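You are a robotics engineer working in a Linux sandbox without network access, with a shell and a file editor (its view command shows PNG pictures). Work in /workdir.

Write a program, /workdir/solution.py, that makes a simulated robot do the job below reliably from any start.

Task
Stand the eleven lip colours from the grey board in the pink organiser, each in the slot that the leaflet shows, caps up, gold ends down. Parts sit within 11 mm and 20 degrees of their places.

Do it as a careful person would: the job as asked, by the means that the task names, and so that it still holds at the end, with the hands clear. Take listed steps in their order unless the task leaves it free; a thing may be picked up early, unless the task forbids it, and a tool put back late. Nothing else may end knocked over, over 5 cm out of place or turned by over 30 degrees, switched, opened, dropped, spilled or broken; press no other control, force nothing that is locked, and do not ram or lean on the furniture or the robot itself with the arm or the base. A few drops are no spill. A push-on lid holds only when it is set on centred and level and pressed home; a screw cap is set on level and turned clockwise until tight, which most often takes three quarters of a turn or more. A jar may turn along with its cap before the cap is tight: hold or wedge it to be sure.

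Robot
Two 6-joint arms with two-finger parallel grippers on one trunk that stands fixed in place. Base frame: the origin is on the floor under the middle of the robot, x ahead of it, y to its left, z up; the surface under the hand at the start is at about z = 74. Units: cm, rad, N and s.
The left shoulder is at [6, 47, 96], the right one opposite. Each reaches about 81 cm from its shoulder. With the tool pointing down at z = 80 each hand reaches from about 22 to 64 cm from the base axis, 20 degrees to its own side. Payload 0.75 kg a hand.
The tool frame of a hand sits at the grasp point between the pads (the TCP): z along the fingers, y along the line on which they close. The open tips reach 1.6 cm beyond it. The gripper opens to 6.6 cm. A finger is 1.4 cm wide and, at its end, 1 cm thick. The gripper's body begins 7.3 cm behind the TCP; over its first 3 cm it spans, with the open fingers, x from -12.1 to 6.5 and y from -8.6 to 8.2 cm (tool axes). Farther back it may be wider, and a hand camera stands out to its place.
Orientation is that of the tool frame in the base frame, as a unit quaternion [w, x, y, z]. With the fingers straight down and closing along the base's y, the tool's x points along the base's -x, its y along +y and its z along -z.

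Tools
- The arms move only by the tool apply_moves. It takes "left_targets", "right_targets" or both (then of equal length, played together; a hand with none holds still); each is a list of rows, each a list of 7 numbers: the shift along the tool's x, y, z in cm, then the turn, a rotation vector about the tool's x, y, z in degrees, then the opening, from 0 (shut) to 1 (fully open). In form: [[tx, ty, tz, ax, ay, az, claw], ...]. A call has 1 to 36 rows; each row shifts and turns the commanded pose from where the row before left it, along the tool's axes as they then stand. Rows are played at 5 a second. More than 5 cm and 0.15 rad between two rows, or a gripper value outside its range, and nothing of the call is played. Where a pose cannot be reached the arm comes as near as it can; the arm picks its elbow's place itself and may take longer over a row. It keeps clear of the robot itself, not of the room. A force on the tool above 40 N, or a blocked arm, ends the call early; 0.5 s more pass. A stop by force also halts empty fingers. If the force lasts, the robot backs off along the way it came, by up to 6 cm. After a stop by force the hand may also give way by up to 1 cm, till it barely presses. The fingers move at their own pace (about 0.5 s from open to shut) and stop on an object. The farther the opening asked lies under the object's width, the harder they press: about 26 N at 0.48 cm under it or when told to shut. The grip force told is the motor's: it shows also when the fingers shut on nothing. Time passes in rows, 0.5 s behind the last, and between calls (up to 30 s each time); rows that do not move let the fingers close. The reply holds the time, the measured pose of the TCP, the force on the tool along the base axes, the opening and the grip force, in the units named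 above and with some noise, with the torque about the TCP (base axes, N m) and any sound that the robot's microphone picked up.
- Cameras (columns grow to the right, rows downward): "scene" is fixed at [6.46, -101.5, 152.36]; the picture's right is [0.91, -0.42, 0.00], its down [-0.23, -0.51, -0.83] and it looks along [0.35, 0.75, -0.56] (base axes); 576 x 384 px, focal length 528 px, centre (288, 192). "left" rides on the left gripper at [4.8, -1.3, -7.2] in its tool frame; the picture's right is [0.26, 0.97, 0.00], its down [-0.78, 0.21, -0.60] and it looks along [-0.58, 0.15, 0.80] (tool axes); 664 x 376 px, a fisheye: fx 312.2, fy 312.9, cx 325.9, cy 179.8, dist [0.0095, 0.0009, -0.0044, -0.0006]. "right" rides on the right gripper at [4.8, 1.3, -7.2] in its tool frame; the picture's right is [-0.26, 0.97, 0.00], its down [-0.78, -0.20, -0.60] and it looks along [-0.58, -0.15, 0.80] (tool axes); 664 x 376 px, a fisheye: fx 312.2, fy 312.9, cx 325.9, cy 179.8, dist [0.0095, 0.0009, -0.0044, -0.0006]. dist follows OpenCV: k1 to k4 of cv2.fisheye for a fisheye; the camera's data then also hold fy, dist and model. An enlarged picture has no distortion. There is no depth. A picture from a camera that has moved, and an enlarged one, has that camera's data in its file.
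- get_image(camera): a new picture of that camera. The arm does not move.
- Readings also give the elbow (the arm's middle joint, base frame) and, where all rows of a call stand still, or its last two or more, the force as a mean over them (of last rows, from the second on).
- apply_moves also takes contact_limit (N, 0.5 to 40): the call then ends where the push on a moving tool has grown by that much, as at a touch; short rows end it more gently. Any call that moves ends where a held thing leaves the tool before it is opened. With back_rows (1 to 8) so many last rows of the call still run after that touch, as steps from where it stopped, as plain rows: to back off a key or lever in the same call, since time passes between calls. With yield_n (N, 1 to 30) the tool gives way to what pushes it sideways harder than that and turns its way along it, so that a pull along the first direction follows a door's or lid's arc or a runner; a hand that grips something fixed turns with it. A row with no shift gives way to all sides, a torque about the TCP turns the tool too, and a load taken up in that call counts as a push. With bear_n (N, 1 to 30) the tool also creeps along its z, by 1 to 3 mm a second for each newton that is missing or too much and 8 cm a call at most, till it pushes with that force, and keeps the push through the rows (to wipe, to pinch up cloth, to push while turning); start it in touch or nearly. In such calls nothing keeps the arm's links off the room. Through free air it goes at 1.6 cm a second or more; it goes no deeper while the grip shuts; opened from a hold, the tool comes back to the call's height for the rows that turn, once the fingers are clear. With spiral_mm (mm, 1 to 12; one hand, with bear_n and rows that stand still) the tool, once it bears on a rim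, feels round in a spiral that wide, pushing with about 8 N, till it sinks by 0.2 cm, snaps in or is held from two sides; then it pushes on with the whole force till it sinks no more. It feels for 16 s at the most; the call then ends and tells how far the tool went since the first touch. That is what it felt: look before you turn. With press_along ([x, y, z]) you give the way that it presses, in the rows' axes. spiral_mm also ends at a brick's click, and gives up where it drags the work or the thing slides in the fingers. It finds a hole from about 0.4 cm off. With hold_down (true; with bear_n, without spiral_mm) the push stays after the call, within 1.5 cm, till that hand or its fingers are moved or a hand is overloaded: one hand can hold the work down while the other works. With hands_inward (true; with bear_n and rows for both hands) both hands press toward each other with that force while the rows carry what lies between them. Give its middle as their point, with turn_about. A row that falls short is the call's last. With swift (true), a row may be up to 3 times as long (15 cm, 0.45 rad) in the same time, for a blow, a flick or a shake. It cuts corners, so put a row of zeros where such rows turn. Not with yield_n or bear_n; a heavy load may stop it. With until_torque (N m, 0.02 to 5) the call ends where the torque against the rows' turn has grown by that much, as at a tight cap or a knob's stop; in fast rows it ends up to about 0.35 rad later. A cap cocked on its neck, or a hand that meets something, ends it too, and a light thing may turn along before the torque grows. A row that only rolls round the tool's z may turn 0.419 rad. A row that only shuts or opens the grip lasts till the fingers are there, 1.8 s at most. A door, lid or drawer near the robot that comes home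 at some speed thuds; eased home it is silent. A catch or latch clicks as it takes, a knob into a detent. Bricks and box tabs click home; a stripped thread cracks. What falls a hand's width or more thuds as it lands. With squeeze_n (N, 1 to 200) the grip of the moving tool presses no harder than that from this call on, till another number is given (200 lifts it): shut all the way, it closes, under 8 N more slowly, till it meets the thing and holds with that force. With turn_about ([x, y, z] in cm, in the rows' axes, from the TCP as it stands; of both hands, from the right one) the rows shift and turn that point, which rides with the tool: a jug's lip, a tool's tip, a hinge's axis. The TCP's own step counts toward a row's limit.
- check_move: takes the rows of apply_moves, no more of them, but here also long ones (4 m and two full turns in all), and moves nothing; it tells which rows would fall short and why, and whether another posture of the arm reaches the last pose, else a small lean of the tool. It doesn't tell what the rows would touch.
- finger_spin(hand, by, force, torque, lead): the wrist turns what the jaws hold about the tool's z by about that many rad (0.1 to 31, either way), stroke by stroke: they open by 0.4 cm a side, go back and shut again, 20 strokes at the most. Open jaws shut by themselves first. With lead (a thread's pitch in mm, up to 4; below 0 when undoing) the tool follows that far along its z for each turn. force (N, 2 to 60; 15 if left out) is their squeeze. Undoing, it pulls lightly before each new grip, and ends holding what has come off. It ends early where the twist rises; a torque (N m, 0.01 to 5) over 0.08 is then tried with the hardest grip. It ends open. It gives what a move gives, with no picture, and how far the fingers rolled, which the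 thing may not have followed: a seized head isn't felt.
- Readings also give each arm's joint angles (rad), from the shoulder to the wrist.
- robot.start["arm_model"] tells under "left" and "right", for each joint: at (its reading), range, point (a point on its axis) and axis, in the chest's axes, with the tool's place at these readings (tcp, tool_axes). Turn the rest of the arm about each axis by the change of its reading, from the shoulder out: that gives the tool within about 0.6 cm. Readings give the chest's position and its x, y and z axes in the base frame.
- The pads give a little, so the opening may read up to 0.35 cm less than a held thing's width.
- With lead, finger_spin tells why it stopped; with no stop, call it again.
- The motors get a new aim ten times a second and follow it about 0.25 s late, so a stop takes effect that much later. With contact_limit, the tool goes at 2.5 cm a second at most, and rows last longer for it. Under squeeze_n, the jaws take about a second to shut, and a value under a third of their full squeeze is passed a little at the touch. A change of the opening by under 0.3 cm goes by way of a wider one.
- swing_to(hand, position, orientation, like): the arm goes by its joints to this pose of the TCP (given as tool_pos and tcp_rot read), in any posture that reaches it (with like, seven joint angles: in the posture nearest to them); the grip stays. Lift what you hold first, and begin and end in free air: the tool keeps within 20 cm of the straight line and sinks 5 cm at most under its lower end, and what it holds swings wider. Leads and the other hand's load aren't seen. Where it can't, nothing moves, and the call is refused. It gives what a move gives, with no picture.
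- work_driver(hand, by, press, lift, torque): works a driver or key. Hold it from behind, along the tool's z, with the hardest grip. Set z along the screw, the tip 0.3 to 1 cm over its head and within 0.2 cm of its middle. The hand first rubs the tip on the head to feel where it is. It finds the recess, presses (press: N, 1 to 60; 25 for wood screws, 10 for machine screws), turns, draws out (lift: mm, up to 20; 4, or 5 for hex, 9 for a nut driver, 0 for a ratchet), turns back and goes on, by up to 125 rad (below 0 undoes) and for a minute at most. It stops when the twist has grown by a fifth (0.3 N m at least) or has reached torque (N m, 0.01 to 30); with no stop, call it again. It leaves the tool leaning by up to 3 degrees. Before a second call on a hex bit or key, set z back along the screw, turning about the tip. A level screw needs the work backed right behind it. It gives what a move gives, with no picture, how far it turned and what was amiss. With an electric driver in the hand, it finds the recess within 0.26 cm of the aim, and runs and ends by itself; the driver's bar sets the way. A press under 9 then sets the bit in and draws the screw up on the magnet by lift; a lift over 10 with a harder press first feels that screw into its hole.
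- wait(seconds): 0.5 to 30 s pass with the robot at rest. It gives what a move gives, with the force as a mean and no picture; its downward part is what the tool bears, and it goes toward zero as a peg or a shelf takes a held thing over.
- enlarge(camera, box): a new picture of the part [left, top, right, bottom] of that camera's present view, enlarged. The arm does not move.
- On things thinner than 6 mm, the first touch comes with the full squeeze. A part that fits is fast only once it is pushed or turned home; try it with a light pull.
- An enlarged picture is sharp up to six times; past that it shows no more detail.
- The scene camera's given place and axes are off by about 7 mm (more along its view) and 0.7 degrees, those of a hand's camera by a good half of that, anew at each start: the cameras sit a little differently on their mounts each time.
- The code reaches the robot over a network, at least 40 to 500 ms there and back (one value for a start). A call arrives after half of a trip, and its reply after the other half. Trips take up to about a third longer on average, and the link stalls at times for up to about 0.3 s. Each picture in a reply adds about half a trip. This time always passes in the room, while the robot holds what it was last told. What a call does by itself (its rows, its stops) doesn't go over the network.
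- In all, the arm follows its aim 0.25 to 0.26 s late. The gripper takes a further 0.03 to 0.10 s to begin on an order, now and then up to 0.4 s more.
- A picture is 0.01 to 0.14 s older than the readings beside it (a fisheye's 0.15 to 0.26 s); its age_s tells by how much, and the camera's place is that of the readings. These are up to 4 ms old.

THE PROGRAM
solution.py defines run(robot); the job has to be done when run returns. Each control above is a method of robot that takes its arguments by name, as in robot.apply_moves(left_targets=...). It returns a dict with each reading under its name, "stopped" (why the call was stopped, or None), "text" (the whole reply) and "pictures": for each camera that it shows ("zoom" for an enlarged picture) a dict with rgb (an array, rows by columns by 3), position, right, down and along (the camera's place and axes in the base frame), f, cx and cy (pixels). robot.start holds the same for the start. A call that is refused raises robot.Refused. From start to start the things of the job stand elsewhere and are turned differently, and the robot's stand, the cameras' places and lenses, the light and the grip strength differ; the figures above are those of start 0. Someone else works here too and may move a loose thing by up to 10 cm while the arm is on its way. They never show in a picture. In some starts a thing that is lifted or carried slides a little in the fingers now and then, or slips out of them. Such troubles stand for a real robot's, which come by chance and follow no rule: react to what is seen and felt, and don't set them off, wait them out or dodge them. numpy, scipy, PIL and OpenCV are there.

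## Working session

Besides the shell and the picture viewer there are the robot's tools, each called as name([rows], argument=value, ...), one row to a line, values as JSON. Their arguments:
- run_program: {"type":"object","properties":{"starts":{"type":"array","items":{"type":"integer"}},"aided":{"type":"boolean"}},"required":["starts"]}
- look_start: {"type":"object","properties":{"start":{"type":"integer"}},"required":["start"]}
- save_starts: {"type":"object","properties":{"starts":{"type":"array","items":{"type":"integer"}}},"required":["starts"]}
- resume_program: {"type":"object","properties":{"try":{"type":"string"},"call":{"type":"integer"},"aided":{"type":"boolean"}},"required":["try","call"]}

Start 0 reads:
time: 0.0
left_tool_pos: [32.75, 13.44, 100.67]
left_tcp_rot: [-0.003, 0.001, 1.0, 0.004]
left_wrist_force: [-0.6, -0.1, 0.2]
left_torque: [0.05, 0.0, 0.01]
left_gripper_width: 6.6
left_gripper_force: 0.1
left_joint angles: [0.897, 0.253, 0.0, 1.415, 0.0, 1.484, 0.895]
left_elbow: [14.41, 36.67, 123.91]
right_tool_pos: [32.62, -13.8, 100.18]
right_tcp_rot: [-0.003, 0.001, 1.0, -0.005]
right_wrist_force: [0.7, -0.2, -0.6]
right_torque: [0.01, 0.02, 0.0]
right_gripper_width: 6.58
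right_gripper_force: 0.1
right_joint angles: [0.895, 0.241, 0.0, 1.449, -0.002, 1.463, 0.895]
right_elbow: [14.0, -36.9, 123.84]
chest position: [0.0, -0.0, 96.02]
chest axes: [[1.0, 0.0, 0.0], [0.0, 1.0, 0.0], [0.0, 0.0, 1.0]]
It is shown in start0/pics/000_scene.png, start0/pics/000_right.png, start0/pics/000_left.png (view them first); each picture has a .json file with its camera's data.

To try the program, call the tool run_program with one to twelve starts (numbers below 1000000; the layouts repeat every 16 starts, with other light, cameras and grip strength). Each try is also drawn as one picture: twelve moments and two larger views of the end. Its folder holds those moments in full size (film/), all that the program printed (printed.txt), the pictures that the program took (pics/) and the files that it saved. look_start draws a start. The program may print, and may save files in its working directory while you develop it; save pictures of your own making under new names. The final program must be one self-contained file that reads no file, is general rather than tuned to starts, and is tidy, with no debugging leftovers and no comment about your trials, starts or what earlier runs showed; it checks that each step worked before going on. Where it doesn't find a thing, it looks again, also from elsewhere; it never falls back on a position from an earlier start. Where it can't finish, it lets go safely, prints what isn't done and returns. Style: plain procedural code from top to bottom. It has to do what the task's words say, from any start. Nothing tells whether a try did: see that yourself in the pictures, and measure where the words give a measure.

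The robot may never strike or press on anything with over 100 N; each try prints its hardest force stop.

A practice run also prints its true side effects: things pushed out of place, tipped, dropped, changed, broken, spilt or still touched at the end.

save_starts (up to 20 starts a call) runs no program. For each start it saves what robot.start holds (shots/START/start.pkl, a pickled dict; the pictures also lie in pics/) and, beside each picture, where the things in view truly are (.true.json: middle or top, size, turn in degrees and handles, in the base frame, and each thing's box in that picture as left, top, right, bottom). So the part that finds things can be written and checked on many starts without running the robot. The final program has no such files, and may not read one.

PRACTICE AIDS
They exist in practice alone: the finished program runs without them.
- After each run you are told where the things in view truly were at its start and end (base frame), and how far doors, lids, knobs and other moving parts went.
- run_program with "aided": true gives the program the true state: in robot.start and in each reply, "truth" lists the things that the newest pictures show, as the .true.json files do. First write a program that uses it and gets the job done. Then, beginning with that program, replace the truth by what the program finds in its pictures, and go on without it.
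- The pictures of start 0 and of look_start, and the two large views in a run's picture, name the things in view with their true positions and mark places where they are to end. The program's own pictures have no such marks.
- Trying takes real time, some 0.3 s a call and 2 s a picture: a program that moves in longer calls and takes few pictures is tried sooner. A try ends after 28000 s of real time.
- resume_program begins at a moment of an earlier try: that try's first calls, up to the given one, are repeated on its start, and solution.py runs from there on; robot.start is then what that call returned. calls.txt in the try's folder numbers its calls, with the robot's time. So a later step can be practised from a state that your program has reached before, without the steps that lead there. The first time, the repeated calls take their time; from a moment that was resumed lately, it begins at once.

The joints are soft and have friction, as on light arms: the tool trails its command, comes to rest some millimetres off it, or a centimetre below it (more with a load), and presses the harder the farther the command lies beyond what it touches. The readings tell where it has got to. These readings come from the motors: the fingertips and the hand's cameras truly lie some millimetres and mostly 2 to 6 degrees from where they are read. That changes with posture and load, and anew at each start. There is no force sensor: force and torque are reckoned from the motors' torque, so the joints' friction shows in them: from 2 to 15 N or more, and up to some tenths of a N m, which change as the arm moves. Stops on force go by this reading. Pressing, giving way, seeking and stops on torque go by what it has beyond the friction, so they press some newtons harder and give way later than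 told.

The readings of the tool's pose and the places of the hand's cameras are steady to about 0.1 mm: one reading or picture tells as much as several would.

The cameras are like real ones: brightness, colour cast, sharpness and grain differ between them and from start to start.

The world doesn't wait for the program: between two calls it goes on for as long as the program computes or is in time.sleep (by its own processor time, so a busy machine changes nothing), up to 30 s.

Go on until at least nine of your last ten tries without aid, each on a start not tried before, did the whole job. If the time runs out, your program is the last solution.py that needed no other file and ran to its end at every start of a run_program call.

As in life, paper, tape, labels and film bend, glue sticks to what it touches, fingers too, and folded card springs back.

```bash
cd /workdir; ls -laR . | head -50; for f in start0/pics/*.json; do echo $f; cat $f; echo; done; nproc; free -g; python3 -c "import cv2,scipy,numpy,sys;print(cv2.__version__,scipy.__version__,numpy.__version__,sys.version)"
```

```text
.:
total 16
drwxr-xr-x  4 agent agent 4096 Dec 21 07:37 .
drwxr-xr-x 22 root  root  4096 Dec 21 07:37 ..
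drwxr-xr-x  2 agent agent 4096 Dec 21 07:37 pics
drwxr-xr-x  3 agent agent 4096 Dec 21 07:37 start0

./pics:
total 8
drwxr-xr-x 2 agent agent 4096 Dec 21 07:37 .
drwxr-xr-x 4 agent agent 4096 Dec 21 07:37 ..

./start0:
total 12
drwxr-xr-x 3 agent agent 4096 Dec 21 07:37 .
drwxr-xr-x 4 agent agent 4096 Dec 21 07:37 ..
drwxr-xr-x 2 agent agent 4096 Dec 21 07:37 pics

./start0/pics:
total 976
drwxr-xr-x 2 agent agent   4096 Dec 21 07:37 .
drwxr-xr-x 3 agent agent   4096 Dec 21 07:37 ..
-rw-r--r-- 1 agent agent    272 Jan  1  1970 000_left.json
-rw-r--r-- 1 agent agent 322799 Jan  1  1970 000_left.png
-rw-r--r-- 1 agent agent    275 Jan  1  1970 000_right.json
-rw-r--r-- 1 agent agent 343840 Jan  1  1970 000_right.png
-rw-r--r-- 1 agent agent    193 Jan  1  1970 000_scene.json
-rw-r--r-- 1 agent agent 309361 Jan  1  1970 000_scene.png
start0/pics/000_left.json
{"position": [27.86, 12.12, 107.9], "right": [-0.2534, 0.9674, 0.0097], "down": [0.7781, 0.1979, 0.5961], "along": [0.5747, 0.1585, -0.8029], "f": 312.2, "cx": 325.9, "cy": 179.8, "fy": 312.9, "dist": [0.0095, 0.0009, -0.0044, -0.0006], "model": "fisheye", "age_s": 0.229}
start0/pics/000_right.json
{"position": [27.9, -12.45, 107.39], "right": [0.2581, 0.9661, -0.0083], "down": [0.7766, -0.2023, 0.5966], "along": [0.5747, -0.1605, -0.8025], "f": 312.2, "cx": 325.9, "cy": 179.8, "fy": 312.9, "dist": [0.0095, 0.0009, -0.0044, -0.0006], "model": "fisheye", "age_s": 0.192}
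start0/pics/000_scene.json
{"position": [6.46, -101.5, 152.36], "right": [0.9071, -0.4209, 0.0], "down": [-0.2348, -0.506, -0.83], "along": [0.3493, 0.7529, -0.5578], "f": 527.5, "cx": 288.0, "cy": 192.0, "age_s": 0.088}
2
               total        used        free      shared  buff/cache   available
Mem:               3           0           3           0           0           3
Swap:              0           0           0
4.12.0 1.16.1 2.3.5 3.13.15 (main, Aug  5 2026, 12:25:43) [GCC 15.3.0]
```

View /workdir/start0/pics/000_scene.png

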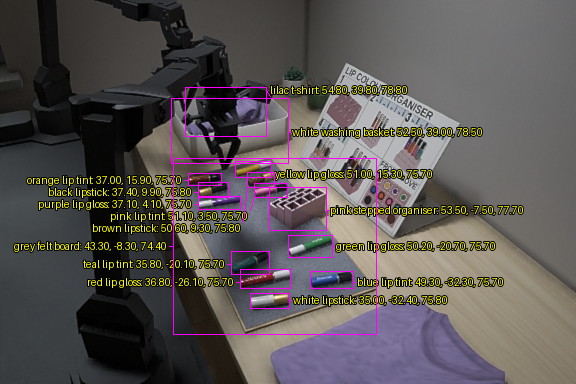

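View /workdir/start0/pics/000_right.png

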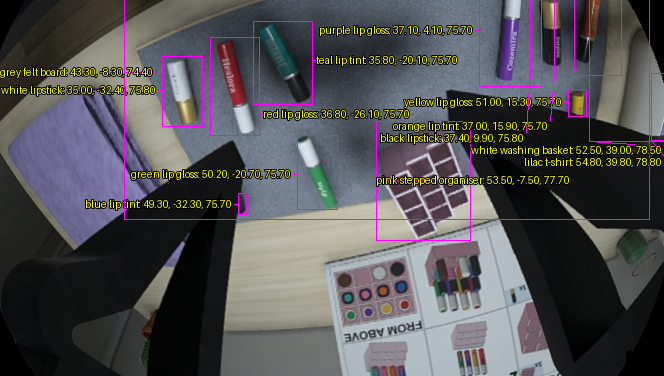

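View /workdir/start0/pics/000_left.png

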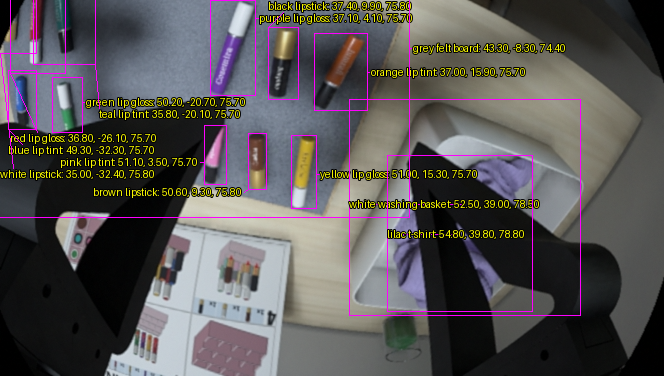

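save_starts(starts=[0,1,2,3,4,5,6,7,8,9,10,11,12,13,14,15])

```text
shots/0: start.pkl, pics/000_scene.true.json, pics/000_right.true.json, pics/000_left.true.json
shots/1: start.pkl, pics/000_scene.true.json, pics/000_right.true.json, pics/000_left.true.json
shots/2: start.pkl, pics/000_scene.true.json, pics/000_right.true.json, pics/000_left.true.json
shots/3: start.pkl, pics/000_scene.true.json, pics/000_right.true.json, pics/000_left.true.json
shots/4: start.pkl, pics/000_scene.true.json, pics/000_right.true.json, pics/000_left.true.json
shots/5: start.pkl, pics/000_scene.true.json, pics/000_right.true.json, pics/000_left.true.json
shots/6: start.pkl, pics/000_scene.true.json, pics/000_right.true.json, pics/000_left.true.json
shots/7: start.pkl, pics/000_scene.true.json, pics/000_right.true.json, pics/000_left.true.json
shots/8: start.pkl, pics/000_scene.true.json, pics/000_right.true.json, pics/000_left.true.json
shots/9: start.pkl, pics/000_scene.true.json, pics/000_right.true.json, pics/000_left.true.json
shots/10: start.pkl, pics/000_scene.true.json, pics/000_right.true.json, pics/000_left.true.json
shots/11: start.pkl, pics/000_scene.true.json, pics/000_right.true.json, pics/000_left.true.json
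shots/12: start.pkl, pics/000_scene.true.json, pics/000_right.true.json, pics/000_left.true.json
shots/13: start.pkl, pics/000_scene.true.json, pics/000_right.true.json, pics/000_left.true.json
shots/14: start.pkl, pics/000_scene.true.json, pics/000_right.true.json, pics/000_left.true.json
shots/15: start.pkl, pics/000_scene.true.json, pics/000_right.true.json, pics/000_left.true.json
```

look_start(start=1)

```text
time: 0.0
left_tool_pos: [32.08, 15.07, 103.84]
left_tcp_rot: [-0.004, 0.0, 1.0, 0.004]
left_wrist_force: [-0.3, 0.9, 0.0]
left_torque: [-0.03, 0.01, -0.01]
left_gripper_width: 6.61
left_gripper_force: 0.0
left_joint angles: [0.887, 0.188, 0.0, 1.4, 0.0, 1.564, 0.885]
left_elbow: [13.23, 38.03, 124.44]
right_tool_pos: [26.53, -11.75, 108.89]
right_tcp_rot: [-0.003, 0.0, 1.0, -0.005]
right_wrist_force: [0.1, -0.2, -0.2]
right_torque: [0.01, -0.05, -0.03]
right_gripper_width: 6.6
right_gripper_force: 0.1
right_joint angles: [1.044, 0.185, 0.0, 1.237, 0.0, 1.731, 1.042]
right_elbow: [11.78, -37.13, 124.32]
chest position: [0.01, 0.01, 96.01]
chest axes: [[1.0, 0.0, 0.0], [0.0, 1.0, 0.0], [0.0, 0.0, 1.0]]
pictures: runs/002_start1/pics/000_scene.png, runs/002_start1/pics/000_right.png, runs/002_start1/pics/000_left.png
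```

```bash
cd /workdir; ls -R shots/0; cat shots/0/pics/000_scene.true.json; echo; cat shots/0/pics/000_right.true.json | head -c 1500; python3 -c "
import pickle,pprint
d=pickle.load(open('shots/0/start.pkl','rb'))
for k,v in d.items():
    if k=='pictures':
        for c,p in v.items(): print(c,{kk:(vv if kk!='rgb' else vv.shape) for kk,vv in p.items()})
    else: print(k,':');pprint.pprint(v,width=200)
"
```

```text
shots/0:
pics
start.pkl

shots/0/pics:
000_left.json
000_left.png
000_left.true.json
000_right.json
000_right.png
000_right.true.json
000_scene.json
000_scene.png
000_scene.true.json
{"time_s": 0.0, "things": [{"name": "pink stepped organiser", "centre": [53.5, -7.5, 77.7], "size": [11.1, 8.4, 5.8], "yaw": -164.0, "tilt": 0, "foot_top_z": [74.8, 80.6], "box": [269, 187, 326, 230]}, {"name": "red lip gloss", "centre": [36.8, -26.1, 75.7], "size": [1.8, 1.8, 10.6], "yaw": -98.0, "tilt": 90, "foot_top_z": [74.8, 76.6], "box": [240, 269, 290, 288]}, {"name": "yellow lip gloss", "centre": [51.0, 15.3, 75.7], "size": [1.8, 1.8, 10.6], "yaw": -85.0, "tilt": 90, "foot_top_z": [74.8, 76.6], "box": [235, 161, 271, 177]}, {"name": "purple lip gloss", "centre": [37.1, 4.1, 75.7], "size": [1.8, 1.8, 10.6], "yaw": 80.0, "tilt": 90, "foot_top_z": [74.8, 76.6], "box": [198, 196, 240, 209]}, {"name": "green lip gloss", "centre": [50.2, -20.7, 75.7], "size": [1.8, 1.8, 10.6], "yaw": 93.0, "tilt": 90, "foot_top_z": [74.8, 76.6], "box": [288, 235, 332, 257]}, {"name": "blue lip tint", "centre": [49.3, -32.3, 75.7], "size": [1.8, 1.8, 8.8], "yaw": -102.0, "tilt": 90, "foot_top_z": [74.8, 76.6], "box": [310, 271, 353, 288]}, {"name": "orange lip tint", "centre": [37.0, 15.9, 75.7], "size": [1.8, 1.8, 8.8], "yaw": -102.0, "tilt": 90, "foot_top_z": [74.8, 76.6], "box": [188, 173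, 221, 185]}, {"name": "pink lip tint", "centre": [51.1, 3.5, 75.7], "size": [1.8, 1.8, 8.8], "yaw": -94.0, "tilt": 90, "foot_top_z": [74.8, 76.6], "box": [254, 183, 287, 197]}, {"name": "teal lip tint", "centre": [35.8, -20.1, 75.7], "size": [1.8, 1.8, 8.8], "yaw": -81.0, "tilt": 90, "foot_top_z": [74.8, 76.6], "box": [231, 251, 269, 274]}, {"name": "black lipstick", "centre": [37.4, 9.9, 75.8], "size": [2.0, 2.0, 7.5], "yaw": -87.0, "tilt": 90, "foot_top_z": [74.8, 76.8], "box": [198, 182, 228, 197]}, {"name": "white lipstick", "centre": [35.0, -32.4, 75.8], "size": [2.0, 2.0, 7.5], "yaw": 76.0, "tilt": 90, "foot_top_z": [74.8, 76.8], "box": [250, 293, 289, 308]}, {"name": "brown lipstick", "centre": [50.6, 9.3, 75.8], "size": [2.0, 2.0, 7.5], "yaw": 99.0, "tilt": 90, "foot_top_z": [74.8, 76.8], "box": [247, 172, 274, 187]}, {"name": "grey felt board", "centre": [43.3, -8.3, 74.4], "size": [58.0, 29.0, 0.8], "yaw": -92.0, "tilt": 0, "foot_top_z": [74.0, 74.8], "box": [173, 158, 376, 334]}, {"name": "white washing basket", "centre": [52.5, 39.0, 78.5], "size": [31.0, 25.0, 9.0], "yaw": 180.0, "tilt": 0, "foot_top_z": [74.0, 83.0], "box": [171, 98, 288, 163]}, {"name": "lilac t-shirt", "centre": [54.8, 39.8, 78.8], "corners": [[40.0, 46.2, 75.1], [44.7, 31.3, 74.6], [62.3, 33.5, 80.5], [61.9, 48.8, 74.7]], "top_z": 88.8, "box": [185, 87, 266, 136]}]}
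{"time_s": 0.0, "things": [{"name": "pink stepped organiser", "centre": [53.5, -7.5, 77.7], "size": [11.1, 8.4, 5.8], "yaw": -164.0, "tilt": 0, "foot_top_z": [74.8, 80.6], "box": [376, 121, 470, 240]}, {"name": "red lip gloss", "centre": [36.8, -26.1, 75.7], "size": [1.8, 1.8, 10.6], "yaw": -98.0, "tilt": 90, "foot_top_z": [74.8, 76.6], "box": [210, 37, 259, 135]}, {"name": "yellow lip gloss", "centre": [51.0, 15.3, 75.7], "size": [1.8, 1.8, 10.6], "yaw": -85.0, "tilt": 90, "foot_top_z": [74.8, 76.6], "box": [568, 89, 586, 116]}, {"name": "purple lip gloss", "centre": [37.1, 4.1, 75.7], "size": [1.8, 1.8, 10.6], "yaw": 80.0, "tilt": 90, "foot_top_z": [74.8, 76.6], "box": [479, -24, 541, 86]}, {"name": "green lip gloss", "centre": [50.2, -20.7, 75.7], "size": [1.8, 1.8, 10.6], "yaw": 93.0, "tilt": 90, "foot_top_z": [74.8, 76.6], "box": [297, 135, 337, 209]}, {"name": "blue lip tint", "centre": [49.3, -32.3, 75.7], "size": [1.8, 1.8, 8.8], "yaw": -102.0, "tilt": 90, "foot_top_z": [74.8, 76.6], "box": [238, 193, 246, 214]}, {"name": "orange lip tint", "centre": [37.0, 15.9, 75.7], "size": [1.8, 1.8, 8.8], "yaw": -102.0, "tilt": 90, "foot_top_z": [74.8, 76.6], "box": [554, -24, 621, 75]}, {"name": "pink lip tint", "centre": [51.1, 3.5, 75.7], "size": [1.8, 1.8, 8.8], "yaw": -94.0, "tilt": 90, "foot_top_z": [74.8, 76.6]}, {"name": "teal lip tint", "centre": [35.8, -20.1, 75.7], "size": [1.8, 1.8, 8.8], "yaw": -81.0, "tilt": 90, "foot_top_z": [74.8, 76.6], "box": [253, 21, 312, 104stopped :
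None
text :
('time: 0.0\n'
 'left_tool_pos: [32.75, 13.44, 100.67]\n'
 'left_tcp_rot: [-0.003, 0.001, 1.0, 0.004]\n'
 'left_wrist_force: [-0.6, -0.1, 0.2]\n'
 'left_torque: [0.05, 0.0, 0.01]\n'
 'left_gripper_width: 6.6\n'
 'left_gripper_force: 0.1\n'
 'left_joint angles: [0.897, 0.253, 0.0, 1.415, 0.0, 1.484, 0.895]\n'
 'left_elbow: [14.41, 36.67, 123.91]\n'
 'right_tool_pos: [32.62, -13.8, 100.18]\n'
 'right_tcp_rot: [-0.003, 0.001, 1.0, -0.005]\n'
 'right_wrist_force: [0.7, -0.2, -0.6]\n'
 'right_torque: [0.01, 0.02, 0.0]\n'
 'right_gripper_width: 6.58\n'
 'right_gripper_force: 0.1\n'
 'right_joint angles: [0.895, 0.241, 0.0, 1.449, -0.002, 1.463, 0.895]\n'
 'right_elbow: [14.0, -36.9, 123.84]\n'
 'chest position: [0.0, -0.0, 96.02]\n'
 'chest axes: [[1.0, 0.0, 0.0], [0.0, 1.0, 0.0], [0.0, 0.0, 1.0]]')
time :
0.0
left_tool_pos :
[32.75, 13.44, 100.67]
left_tcp_rot :
[-0.003, 0.001, 1.0, 0.004]
left_wrist_force :
[-0.6, -0.1, 0.2]
left_torque :
[0.05, 0.0, 0.01]
left_gripper_width :
6.6
left_gripper_force :
0.1
left_joint angles :
[0.897, 0.253, 0.0, 1.415, 0.0, 1.484, 0.895]
left_elbow :
[14.41, 36.67, 123.91]
right_tool_pos :
[32.62, -13.8, 100.18]
right_tcp_rot :
[-0.003, 0.001, 1.0, -0.005]
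right_wrist_force :
[0.7, -0.2, -0.6]
right_torque :
[0.01, 0.02, 0.0]
right_gripper_width :
6.58
right_gripper_force :
0.1
right_joint angles :
[0.895, 0.241, 0.0, 1.449, -0.002, 1.463, 0.895]
right_elbow :
[14.0, -36.9, 123.84]
chest position :
[0.0, -0.0, 96.02]
chest axes :
[[1.0, 0.0, 0.0], [0.0, 1.0, 0.0], [0.0, 0.0, 1.0]]
scene {'position': array([   6.46, -101.5 ,  152.36]), 'right': array([ 0.9071, -0.4209,  0.    ]), 'down': array([-0.2348, -0.506 , -0.83  ]), 'along': array([ 0.3493,  0.7529, -0.5578]), 'f': 527.5, 'cx': 288.0, 'cy': 192.0, 'age_s': 0.088, 'rgb': (384, 576, 3)}
right {'position': array([ 27.9 , -12.45, 107.39]), 'right': array([ 0.2581,  0.9661, -0.0083]), 'down': array([ 0.7766, -0.2023,  0.5966]), 'along': array([ 0.5747, -0.1605, -0.8025]), 'f': 312.2, 'cx': 325.9, 'cy': 179.8, 'fy': 312.9, 'dist': array([ 0.0095,  0.0009, -0.0044, -0.0006]), 'model': 'fisheye', 'age_s': 0.192, 'rgb': (376, 664, 3)}
left {'position': array([ 27.86,  12.12, 107.9 ]), 'right': array([-0.2534,  0.9674,  0.0097]), 'down': array([0.7781, 0.1979, 0.5961]), 'along': array([ 0.5747,  0.1585, -0.8029]), 'f': 312.2, 'cx': 325.9, 'cy': 179.8, 'fy': 312.9, 'dist': array([ 0.0095,  0.0009, -0.0044, -0.0006]), 'model': 'fisheye', 'age_s': 0.229, 'rgb': (376, 664, 3)}
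arm_model :
{'left': {'at': [0.8978, 0.25307, 0.0, 1.41546, -0.00035, 1.48388, 0.8957],
          'axis': [[0.0, 0.0, -1.0], [0.7819, 0.6233, 0.0], [0.0, 0.0, 0.0], [0.7819, 0.6233, 0.0], [-0.6204, 0.7782, 0.0976], [0.782, 0.6233, 0.0004], [0.0064, -0.0086, 0.9999]],
          'point': [[6.0, 47.0, -4.8], [6.0, 47.0, 0.0], [6.0, 47.0, 0.0], [14.28, 36.62, 27.55], [26.68, 21.05, 25.6], [32.89, 13.27, 24.63], [32.82, 13.36, 14.15]],
          'range': [[-3.05433, 3.05433], [-1.81514, 1.22173], [0.0, 0.0], [0.03491, 3.10669], [-3.05433, 3.05433], [-1.8326, 2.19911], [-3.05433, 3.05433]],
          'slides': [False, False, False, False, False, False, False],
          'tcp': [32.77, 13.44, 4.65],
          'tool_axes': [[-1.0, 0.0013, 0.0056], [0.0013, 1.0, 0.0086], [-0.0056, 0.0086, -0.9999]]},
 'right': {'at': [0.8957, 0.24155, 0.0, 1.44862, -0.00122, 1.46189, 0.89588],
           'axis': [[0.0, 0.0, 1.0], [-0.7806, 0.625, 0.0], [0.0, 0.0, 0.0], [-0.7806, 0.625, 0.0], [0.6206, 0.7751, -0.119], [-0.7807, 0.6249, -0.0012], [-0.0055, -0.0088, -0.9999]],
           'point': [[6.0, -47.0, -4.81], [6.0, -47.0, 0.0], [6.0, -47.0, 0.0], [14.1, -36.89, 27.71], [26.51, -21.38, 25.33], [32.72, -13.63, 24.14], [32.66, -13.73, 13.66]],
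           'range': [[-3.05433, 3.05433], [-1.81514, 1.22173], [0.0, 0.0], [0.03491, 3.10669], [-3.05433, 3.05433], [-1.8326, 2.19911], [-3.05433, 3.05433]],
           'slides': [False, False, False, False, False, False, False],
           'tcp': [32.61, -13.81, 4.16],
           'tool_axes': [[-1.0, 0.001, 0.0047], [0.0009, 1.0, -0.0088], [-0.0047, -0.0088, -1.0]]}}
```

View /workdir/runs/002_start1/pics/000_scene.png

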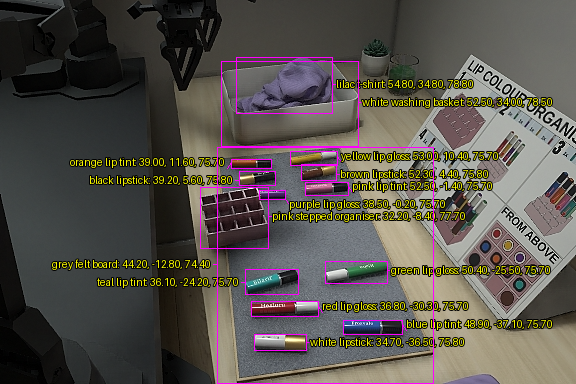

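```bash
cd /workdir; python3 -c "
import json,pickle
for s in range(16):
    t=json.load(open(f'shots/{s}/pics/000_scene.true.json'))['things']
    d=pickle.load(open(f'shots/{s}/start.pkl','rb'))
    print('---',s,d['left_tool_pos'],d['right_tool_pos'],d['pictures']['scene']['position'],d['pictures']['scene']['f'],d['chest position'])
    for x in t:
        print('   ',x['name'],x.get('centre'),x.get('size'),x.get('yaw'),x.get('tilt'))
" > /tmp/lay.txt; head -130 /tmp/lay.txt
python3 -c "
import cv2,numpy as np
for k in range(2):
  ims=[cv2.imread(f'shots/{s}/pics/000_scene.png') for s in range(k*8,k*8+8)]
  ims.append(ims[0]*0)
  cv2.imwrite(f'/tmp/m{k}.png',np.vstack([np.hstack(ims[i*3:i*3+3]) for i in range(3)]))
"
```

```text
--- 0 [32.75, 13.44, 100.67] [32.62, -13.8, 100.18] [   6.46 -101.5   152.36] 527.5 [0.0, -0.0, 96.02]
    pink stepped organiser [53.5, -7.5, 77.7] [11.1, 8.4, 5.8] -164.0 0
    red lip gloss [36.8, -26.1, 75.7] [1.8, 1.8, 10.6] -98.0 90
    yellow lip gloss [51.0, 15.3, 75.7] [1.8, 1.8, 10.6] -85.0 90
    purple lip gloss [37.1, 4.1, 75.7] [1.8, 1.8, 10.6] 80.0 90
    green lip gloss [50.2, -20.7, 75.7] [1.8, 1.8, 10.6] 93.0 90
    blue lip tint [49.3, -32.3, 75.7] [1.8, 1.8, 8.8] -102.0 90
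    orange lip tint [37.0, 15.9, 75.7] [1.8, 1.8, 8.8] -102.0 90
    pink lip tint [51.1, 3.5, 75.7] [1.8, 1.8, 8.8] -94.0 90
    teal lip tint [35.8, -20.1, 75.7] [1.8, 1.8, 8.8] -81.0 90
    black lipstick [37.4, 9.9, 75.8] [2.0, 2.0, 7.5] -87.0 90
    white lipstick [35.0, -32.4, 75.8] [2.0, 2.0, 7.5] 76.0 90
    brown lipstick [50.6, 9.3, 75.8] [2.0, 2.0, 7.5] 99.0 90
    grey felt board [43.3, -8.3, 74.4] [58.0, 29.0, 0.8] -92.0 0
    white washing basket [52.5, 39.0, 78.5] [31.0, 25.0, 9.0] 180.0 0
    lilac t-shirt [54.8, 39.8, 78.8] None None None
--- 1 [32.08, 15.07, 103.84] [26.53, -11.75, 108.89] [ 25.63 -83.43 139.36] 511.4 [0.01, 0.01, 96.01]
    pink stepped organiser [32.2, -8.4, 77.7] [11.1, 8.4, 5.8] 2.0 0
    red lip gloss [36.8, -30.3, 75.7] [1.8, 1.8, 10.6] -100.0 90
    yellow lip gloss [53.0, 10.4, 75.7] [1.8, 1.8, 10.6] -87.0 90
    purple lip gloss [38.5, -0.2, 75.7] [1.8, 1.8, 10.6] 78.0 90
    green lip gloss [50.4, -25.5, 75.7] [1.8, 1.8, 10.6] 91.0 90
    blue lip tint [48.9, -37.1, 75.7] [1.8, 1.8, 8.8] -104.0 90
    orange lip tint [39.0, 11.6, 75.7] [1.8, 1.8, 8.8] -104.0 90
    pink lip tint [52.5, -1.4, 75.7] [1.8, 1.8, 8.8] -96.0 90
    teal lip tint [36.1, -24.2, 75.7] [1.8, 1.8, 8.8] -83.0 90
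    black lipstick [39.2, 5.6, 75.8] [2.0, 2.0, 7.5] -89.0 90
    white lipstick [34.7, -36.5, 75.8] [2.0, 2.0, 7.5] 74.0 90
    brown lipstick [52.3, 4.4, 75.8] [2.0, 2.0, 7.5] 97.0 90
    lilac t-shirt [54.8, 34.8, 78.8] None None None
    white washing basket [52.5, 34.0, 78.5] [31.0, 25.0, 9.0] 180.0 0
    grey felt board [44.2, -12.8, 74.4] [58.0, 29.0, 0.8] -94.0 0
--- 2 [36.61, 20.17, 103.35] [27.01, -10.61, 106.27] [ 14.17 -68.24 138.24] 488.9 [-0.0, -0.0, 96.01]
    pink stepped organiser [44.4, -7.2, 77.7] [11.1, 8.4, 5.8] -42.0 0
    red lip gloss [43.0, -27.2, 75.7] [1.8, 1.8, 10.6] -97.0 90
    yellow lip gloss [56.7, 14.4, 75.7] [1.8, 1.8, 10.6] -84.0 90
    purple lip gloss [42.9, 3.0, 75.7] [1.8, 1.8, 10.6] 81.0 90
    green lip gloss [56.3, -21.6, 75.7] [1.8, 1.8, 10.6] 94.0 90
    blue lip tint [55.5, -33.2, 75.7] [1.8, 1.8, 8.8] -101.0 90
    orange lip tint [42.7, 14.8, 75.7] [1.8, 1.8, 8.8] -101.0 90
    pink lip tint [56.9, 2.6, 75.7] [1.8, 1.8, 8.8] -93.0 90
    teal lip tint [41.9, -21.2, 75.7] [1.8, 1.8, 8.8] -80.0 90
    black lipstick [43.2, 8.8, 75.8] [2.0, 2.0, 7.5] -86.0 90
    white lipstick [41.3, -33.4, 75.8] [2.0, 2.0, 7.5] 77.0 90
    brown lipstick [56.4, 8.4, 75.8] [2.0, 2.0, 7.5] 100.0 90
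    grey felt board [49.3, -9.3, 74.4] [58.0, 29.0, 0.8] -91.0 0
    lilac t-shirt [59.7, 39.8, 78.8] None None None
    white washing basket [57.5, 39.0, 78.5] [31.0, 25.0, 9.0] -180.0 0
--- 3 [43.43, 31.7, 100.42] [35.31, -2.66, 99.91] [-37.86 -69.41 210.22] 527.5 [-0.01, -0.0, 96.01]
    pink stepped organiser [53.2, -1.9, 77.7] [11.1, 8.4, 5.8] 1.0 0
    red lip gloss [38.0, -17.5, 75.7] [1.8, 1.8, 10.6] -96.0 90
    yellow lip gloss [50.8, 24.4, 75.7] [1.8, 1.8, 10.6] -83.0 90
    purple lip gloss [37.3, 12.7, 75.7] [1.8, 1.8, 10.6] 82.0 90
    green lip gloss [51.2, -11.6, 75.7] [1.8, 1.8, 10.6] 95.0 90
    blue lip tint [50.7, -23.2, 75.7] [1.8, 1.8, 8.8] -100.0 90
    orange lip tint [36.8, 24.5, 75.7] [1.8, 1.8, 8.8] -100.0 90
    pink lip tint [51.3, 12.6, 75.7] [1.8, 1.8, 8.8] -92.0 90
    teal lip tint [36.8, -11.5, 75.7] [1.8, 1.8, 8.8] -79.0 90
    black lipstick [37.4, 18.5, 75.8] [2.0, 2.0, 7.5] -85.0 90
    white lipstick [36.5, -23.8, 75.8] [2.0, 2.0, 7.5] 78.0 90
    brown lipstick [50.6, 18.4, 75.8] [2.0, 2.0, 7.5] 101.0 90
    grey felt board [43.9, 0.5, 74.4] [58.0, 29.0, 0.8] -90.0 0
    lilac t-shirt [54.8, 49.8, 78.8] None None None
    white washing basket [52.5, 49.0, 78.5] [31.0, 25.0, 9.0] 180.0 0
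    organiser leaflet [74.9, 8.4, 87.3] [42.0, 19.3, 26.5] -101.0 0
--- 4 [33.61, 24.88, 106.94] [34.56, -7.53, 97.21] [ 29.39 -67.78 138.78] 489.1 [-0.01, -0.02, 96.0]
    pink stepped organiser [41.8, -0.5, 77.7] [11.1, 8.4, 5.8] 133.0 0
    red lip gloss [42.7, -21.1, 75.7] [1.8, 1.8, 10.6] -98.0 90
    yellow lip gloss [57.4, 20.1, 75.7] [1.8, 1.8, 10.6] -85.0 90
    purple lip gloss [43.3, 9.1, 75.7] [1.8, 1.8, 10.6] 80.0 90
    green lip gloss [56.1, -15.9, 75.7] [1.8, 1.8, 10.6] 93.0 90
    blue lip tint [55.0, -27.4, 75.7] [1.8, 1.8, 8.8] -102.0 90
    orange lip tint [43.4, 20.9, 75.7] [1.8, 1.8, 8.8] -102.0 90
    pink lip tint [57.3, 8.3, 75.7] [1.8, 1.8, 8.8] -94.0 90
    teal lip tint [41.7, -15.1, 75.7] [1.8, 1.8, 8.8] -81.0 90
    black lipstick [43.8, 14.9, 75.8] [2.0, 2.0, 7.5] -87.0 90
    white lipstick [40.8, -27.3, 75.8] [2.0, 2.0, 7.5] 76.0 90
    brown lipstick [57.0, 14.1, 75.8] [2.0, 2.0, 7.5] 99.0 90
    grey felt board [49.4, -3.4, 74.4] [58.0, 29.0, 0.8] -92.0 0
    lilac t-shirt [59.8, 44.8, 78.8] None None None
    white washing basket [57.5, 44.0, 78.5] [31.0, 25.0, 9.0] 180.0 0
--- 5 [36.18, 20.99, 102.82] [28.54, -5.06, 105.75] [ 12.02 -41.61 161.92] 493.2 [0.0, -0.0, 96.01]
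    pink stepped organiser [41.9, -1.2, 77.7] [11.1, 8.4, 5.8] 32.0 0
    red lip gloss [48.1, -20.2, 75.7] [1.8, 1.8, 10.6] -94.0 90
    yellow lip gloss [59.5, 22.1, 75.7] [1.8, 1.8, 10.6] -81.0 90
    purple lip gloss [46.4, 10.0, 75.7] [1.8, 1.8, 10.6] 84.0 90
    green lip gloss [61.1, -13.9, 75.7] [1.8, 1.8, 10.6] 97.0 90
    blue lip tint [60.9, -25.5, 75.7] [1.8, 1.8, 8.8] -98.0 90
    orange lip tint [45.5, 21.8, 75.7] [1.8, 1.8, 8.8] -98.0 90
    pink lip tint [60.4, 10.3, 75.7] [1.8, 1.8, 8.8] -90.0 90
    teal lip tint [46.7, -14.2, 75.7] [1.8, 1.8, 8.8] -77.0 90
    black lipstick [46.4, 15.8, 75.8] [2.0, 2.0, 7.5] -83.0 90
    white lipstick [46.8, -26.5, 75.8] [2.0, 2.0, 7.5] 80.0 90
    brown lipstick [59.6, 16.1, 75.8] [2.0, 2.0, 7.5] 103.0 90
    grey felt board [53.4, -2.0, 74.4] [58.0, 29.0, 0.8] -88.0 0
    white washing basket [62.5, 44.0, 78.5] [31.0, 25.0, 9.0] -180.0 0
    lilac t-shirt [64.7, 44.8, 78.8] None None None
--- 6 [31.76, 15.76, 104.55] [38.44, -16.32, 97.25] [  4.98 -71.33 139.57] 487.8 [0.0, -0.01, 95.99]
    pink stepped organiser [46.3, -10.7, 77.7] [11.1, 8.4, 5.8] -150.0 0
    red lip gloss [37.1, -31.0, 75.7] [1.8, 1.8, 10.6] -93.0 90
    yellow lip gloss [48.0, 11.3, 75.7] [1.8, 1.8, 10.6] -80.0 90
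    purple lip gloss [35.0, -0.9, 75.7] [1.8, 1.8, 10.6] 85.0 90
    green lip gloss [50.0, -24.6, 75.7] [1.8, 1.8, 10.6] 98.0 90
    blue lip tint [49.9, -36.2, 75.7] [1.8, 1.8, 8.8] -97.0 90
    orange lip tint [34.0, 10.9, 75.7] [1.8, 1.8, 8.8] -97.0 90
    pink lip tint [49.0, -0.4, 75.7] [1.8, 1.8, 8.8] -89.0 90
    teal lip tint [35.6, -25.1, 75.7] [1.8, 1.8, 8.8] -76.0 90
    black lipstick [34.9, 4.9, 75.8] [2.0, 2.0, 7.5] -82.0 90
    white lipstick [35.8, -37.4, 75.8] [2.0, 2.0, 7.5] 81.0 90
    brown lipstick [48.1, 5.3, 75.8] [2.0, 2.0, 7.5] 104.0 90
    grey felt board [42.2, -12.8, 74.4] [58.0, 29.0, 0.8] -87.0 0
    organiser leaflet [75.3, -13.7, 87.3] [42.0, 19.3, 26.5] -94.0 0
    lilac t-shirt [54.8, 34.8, 78.8] None None None
    white washing basket [52.5, 34.0, 78.5] [31.0, 25.0, 9.0] 180.0 0
--- 7 [40.66, 30.31, 99.95] [34.74, -6.69, 97.12] [-80.12 -95.29 227.24] 527.5 [0.0, -0.0, 95.99]
    pink stepped organiser [48.5, -3.7, 77.7] [11.1, 8.4, 5.8] -15.0 0
    red lip gloss [45.5, -19.0, 75.7] [1.8, 1.8, 10.6] -97.0 90
    yellow lip gloss [59.1, 22.6, 75.7] [1.8, 1.8, 10.6] -84.0 90
    purple lip gloss [45.4, 11.2, 75.7] [1.8, 1.8, 10.6] 81.0 90
    green lip gloss [58.8, -13.4, 75.7] [1.8, 1.8, 10.6] 94.0 90
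    blue lip tint [58.0, -25.0, 75.7] [1.8, 1.8, 8.8] -101.0 90
    orange lip tint [45.1, 23.0, 75.7] [1.8, 1.8, 8.8] -101.0 90
    pink lip tint [59.3, 10.8, 75.7] [1.8, 1.8, 8.8] -93.0 90
    teal lip tint [44.4, -13.0, 75.7] [1.8, 1.8, 8.8] -80.0 90
    black lipstick [45.6, 17.0, 75.8] [2.0, 2.0, 7.5] -86.0 90
    white lipstick [43.8, -25.3, 75.8] [2.0, 2.0, 7.5] 77.0 90
    grey felt board [51.8, -1.1, 74.4] [58.0, 29.0, 0.8] -91.0 0
    white washing basket [62.5, 44.0, 78.5] [31.0, 25.0, 9.0] 180.0 0
    lilac t-shirt [64.8, 44.8, 78.8] None None None
--- 8 [37.85, 17.77, 97.27] [26.76, -11.19, 107.7] [ 15.24 -70.64 148.59] 478.9 [-0.0, 0.01, 95.98]
```

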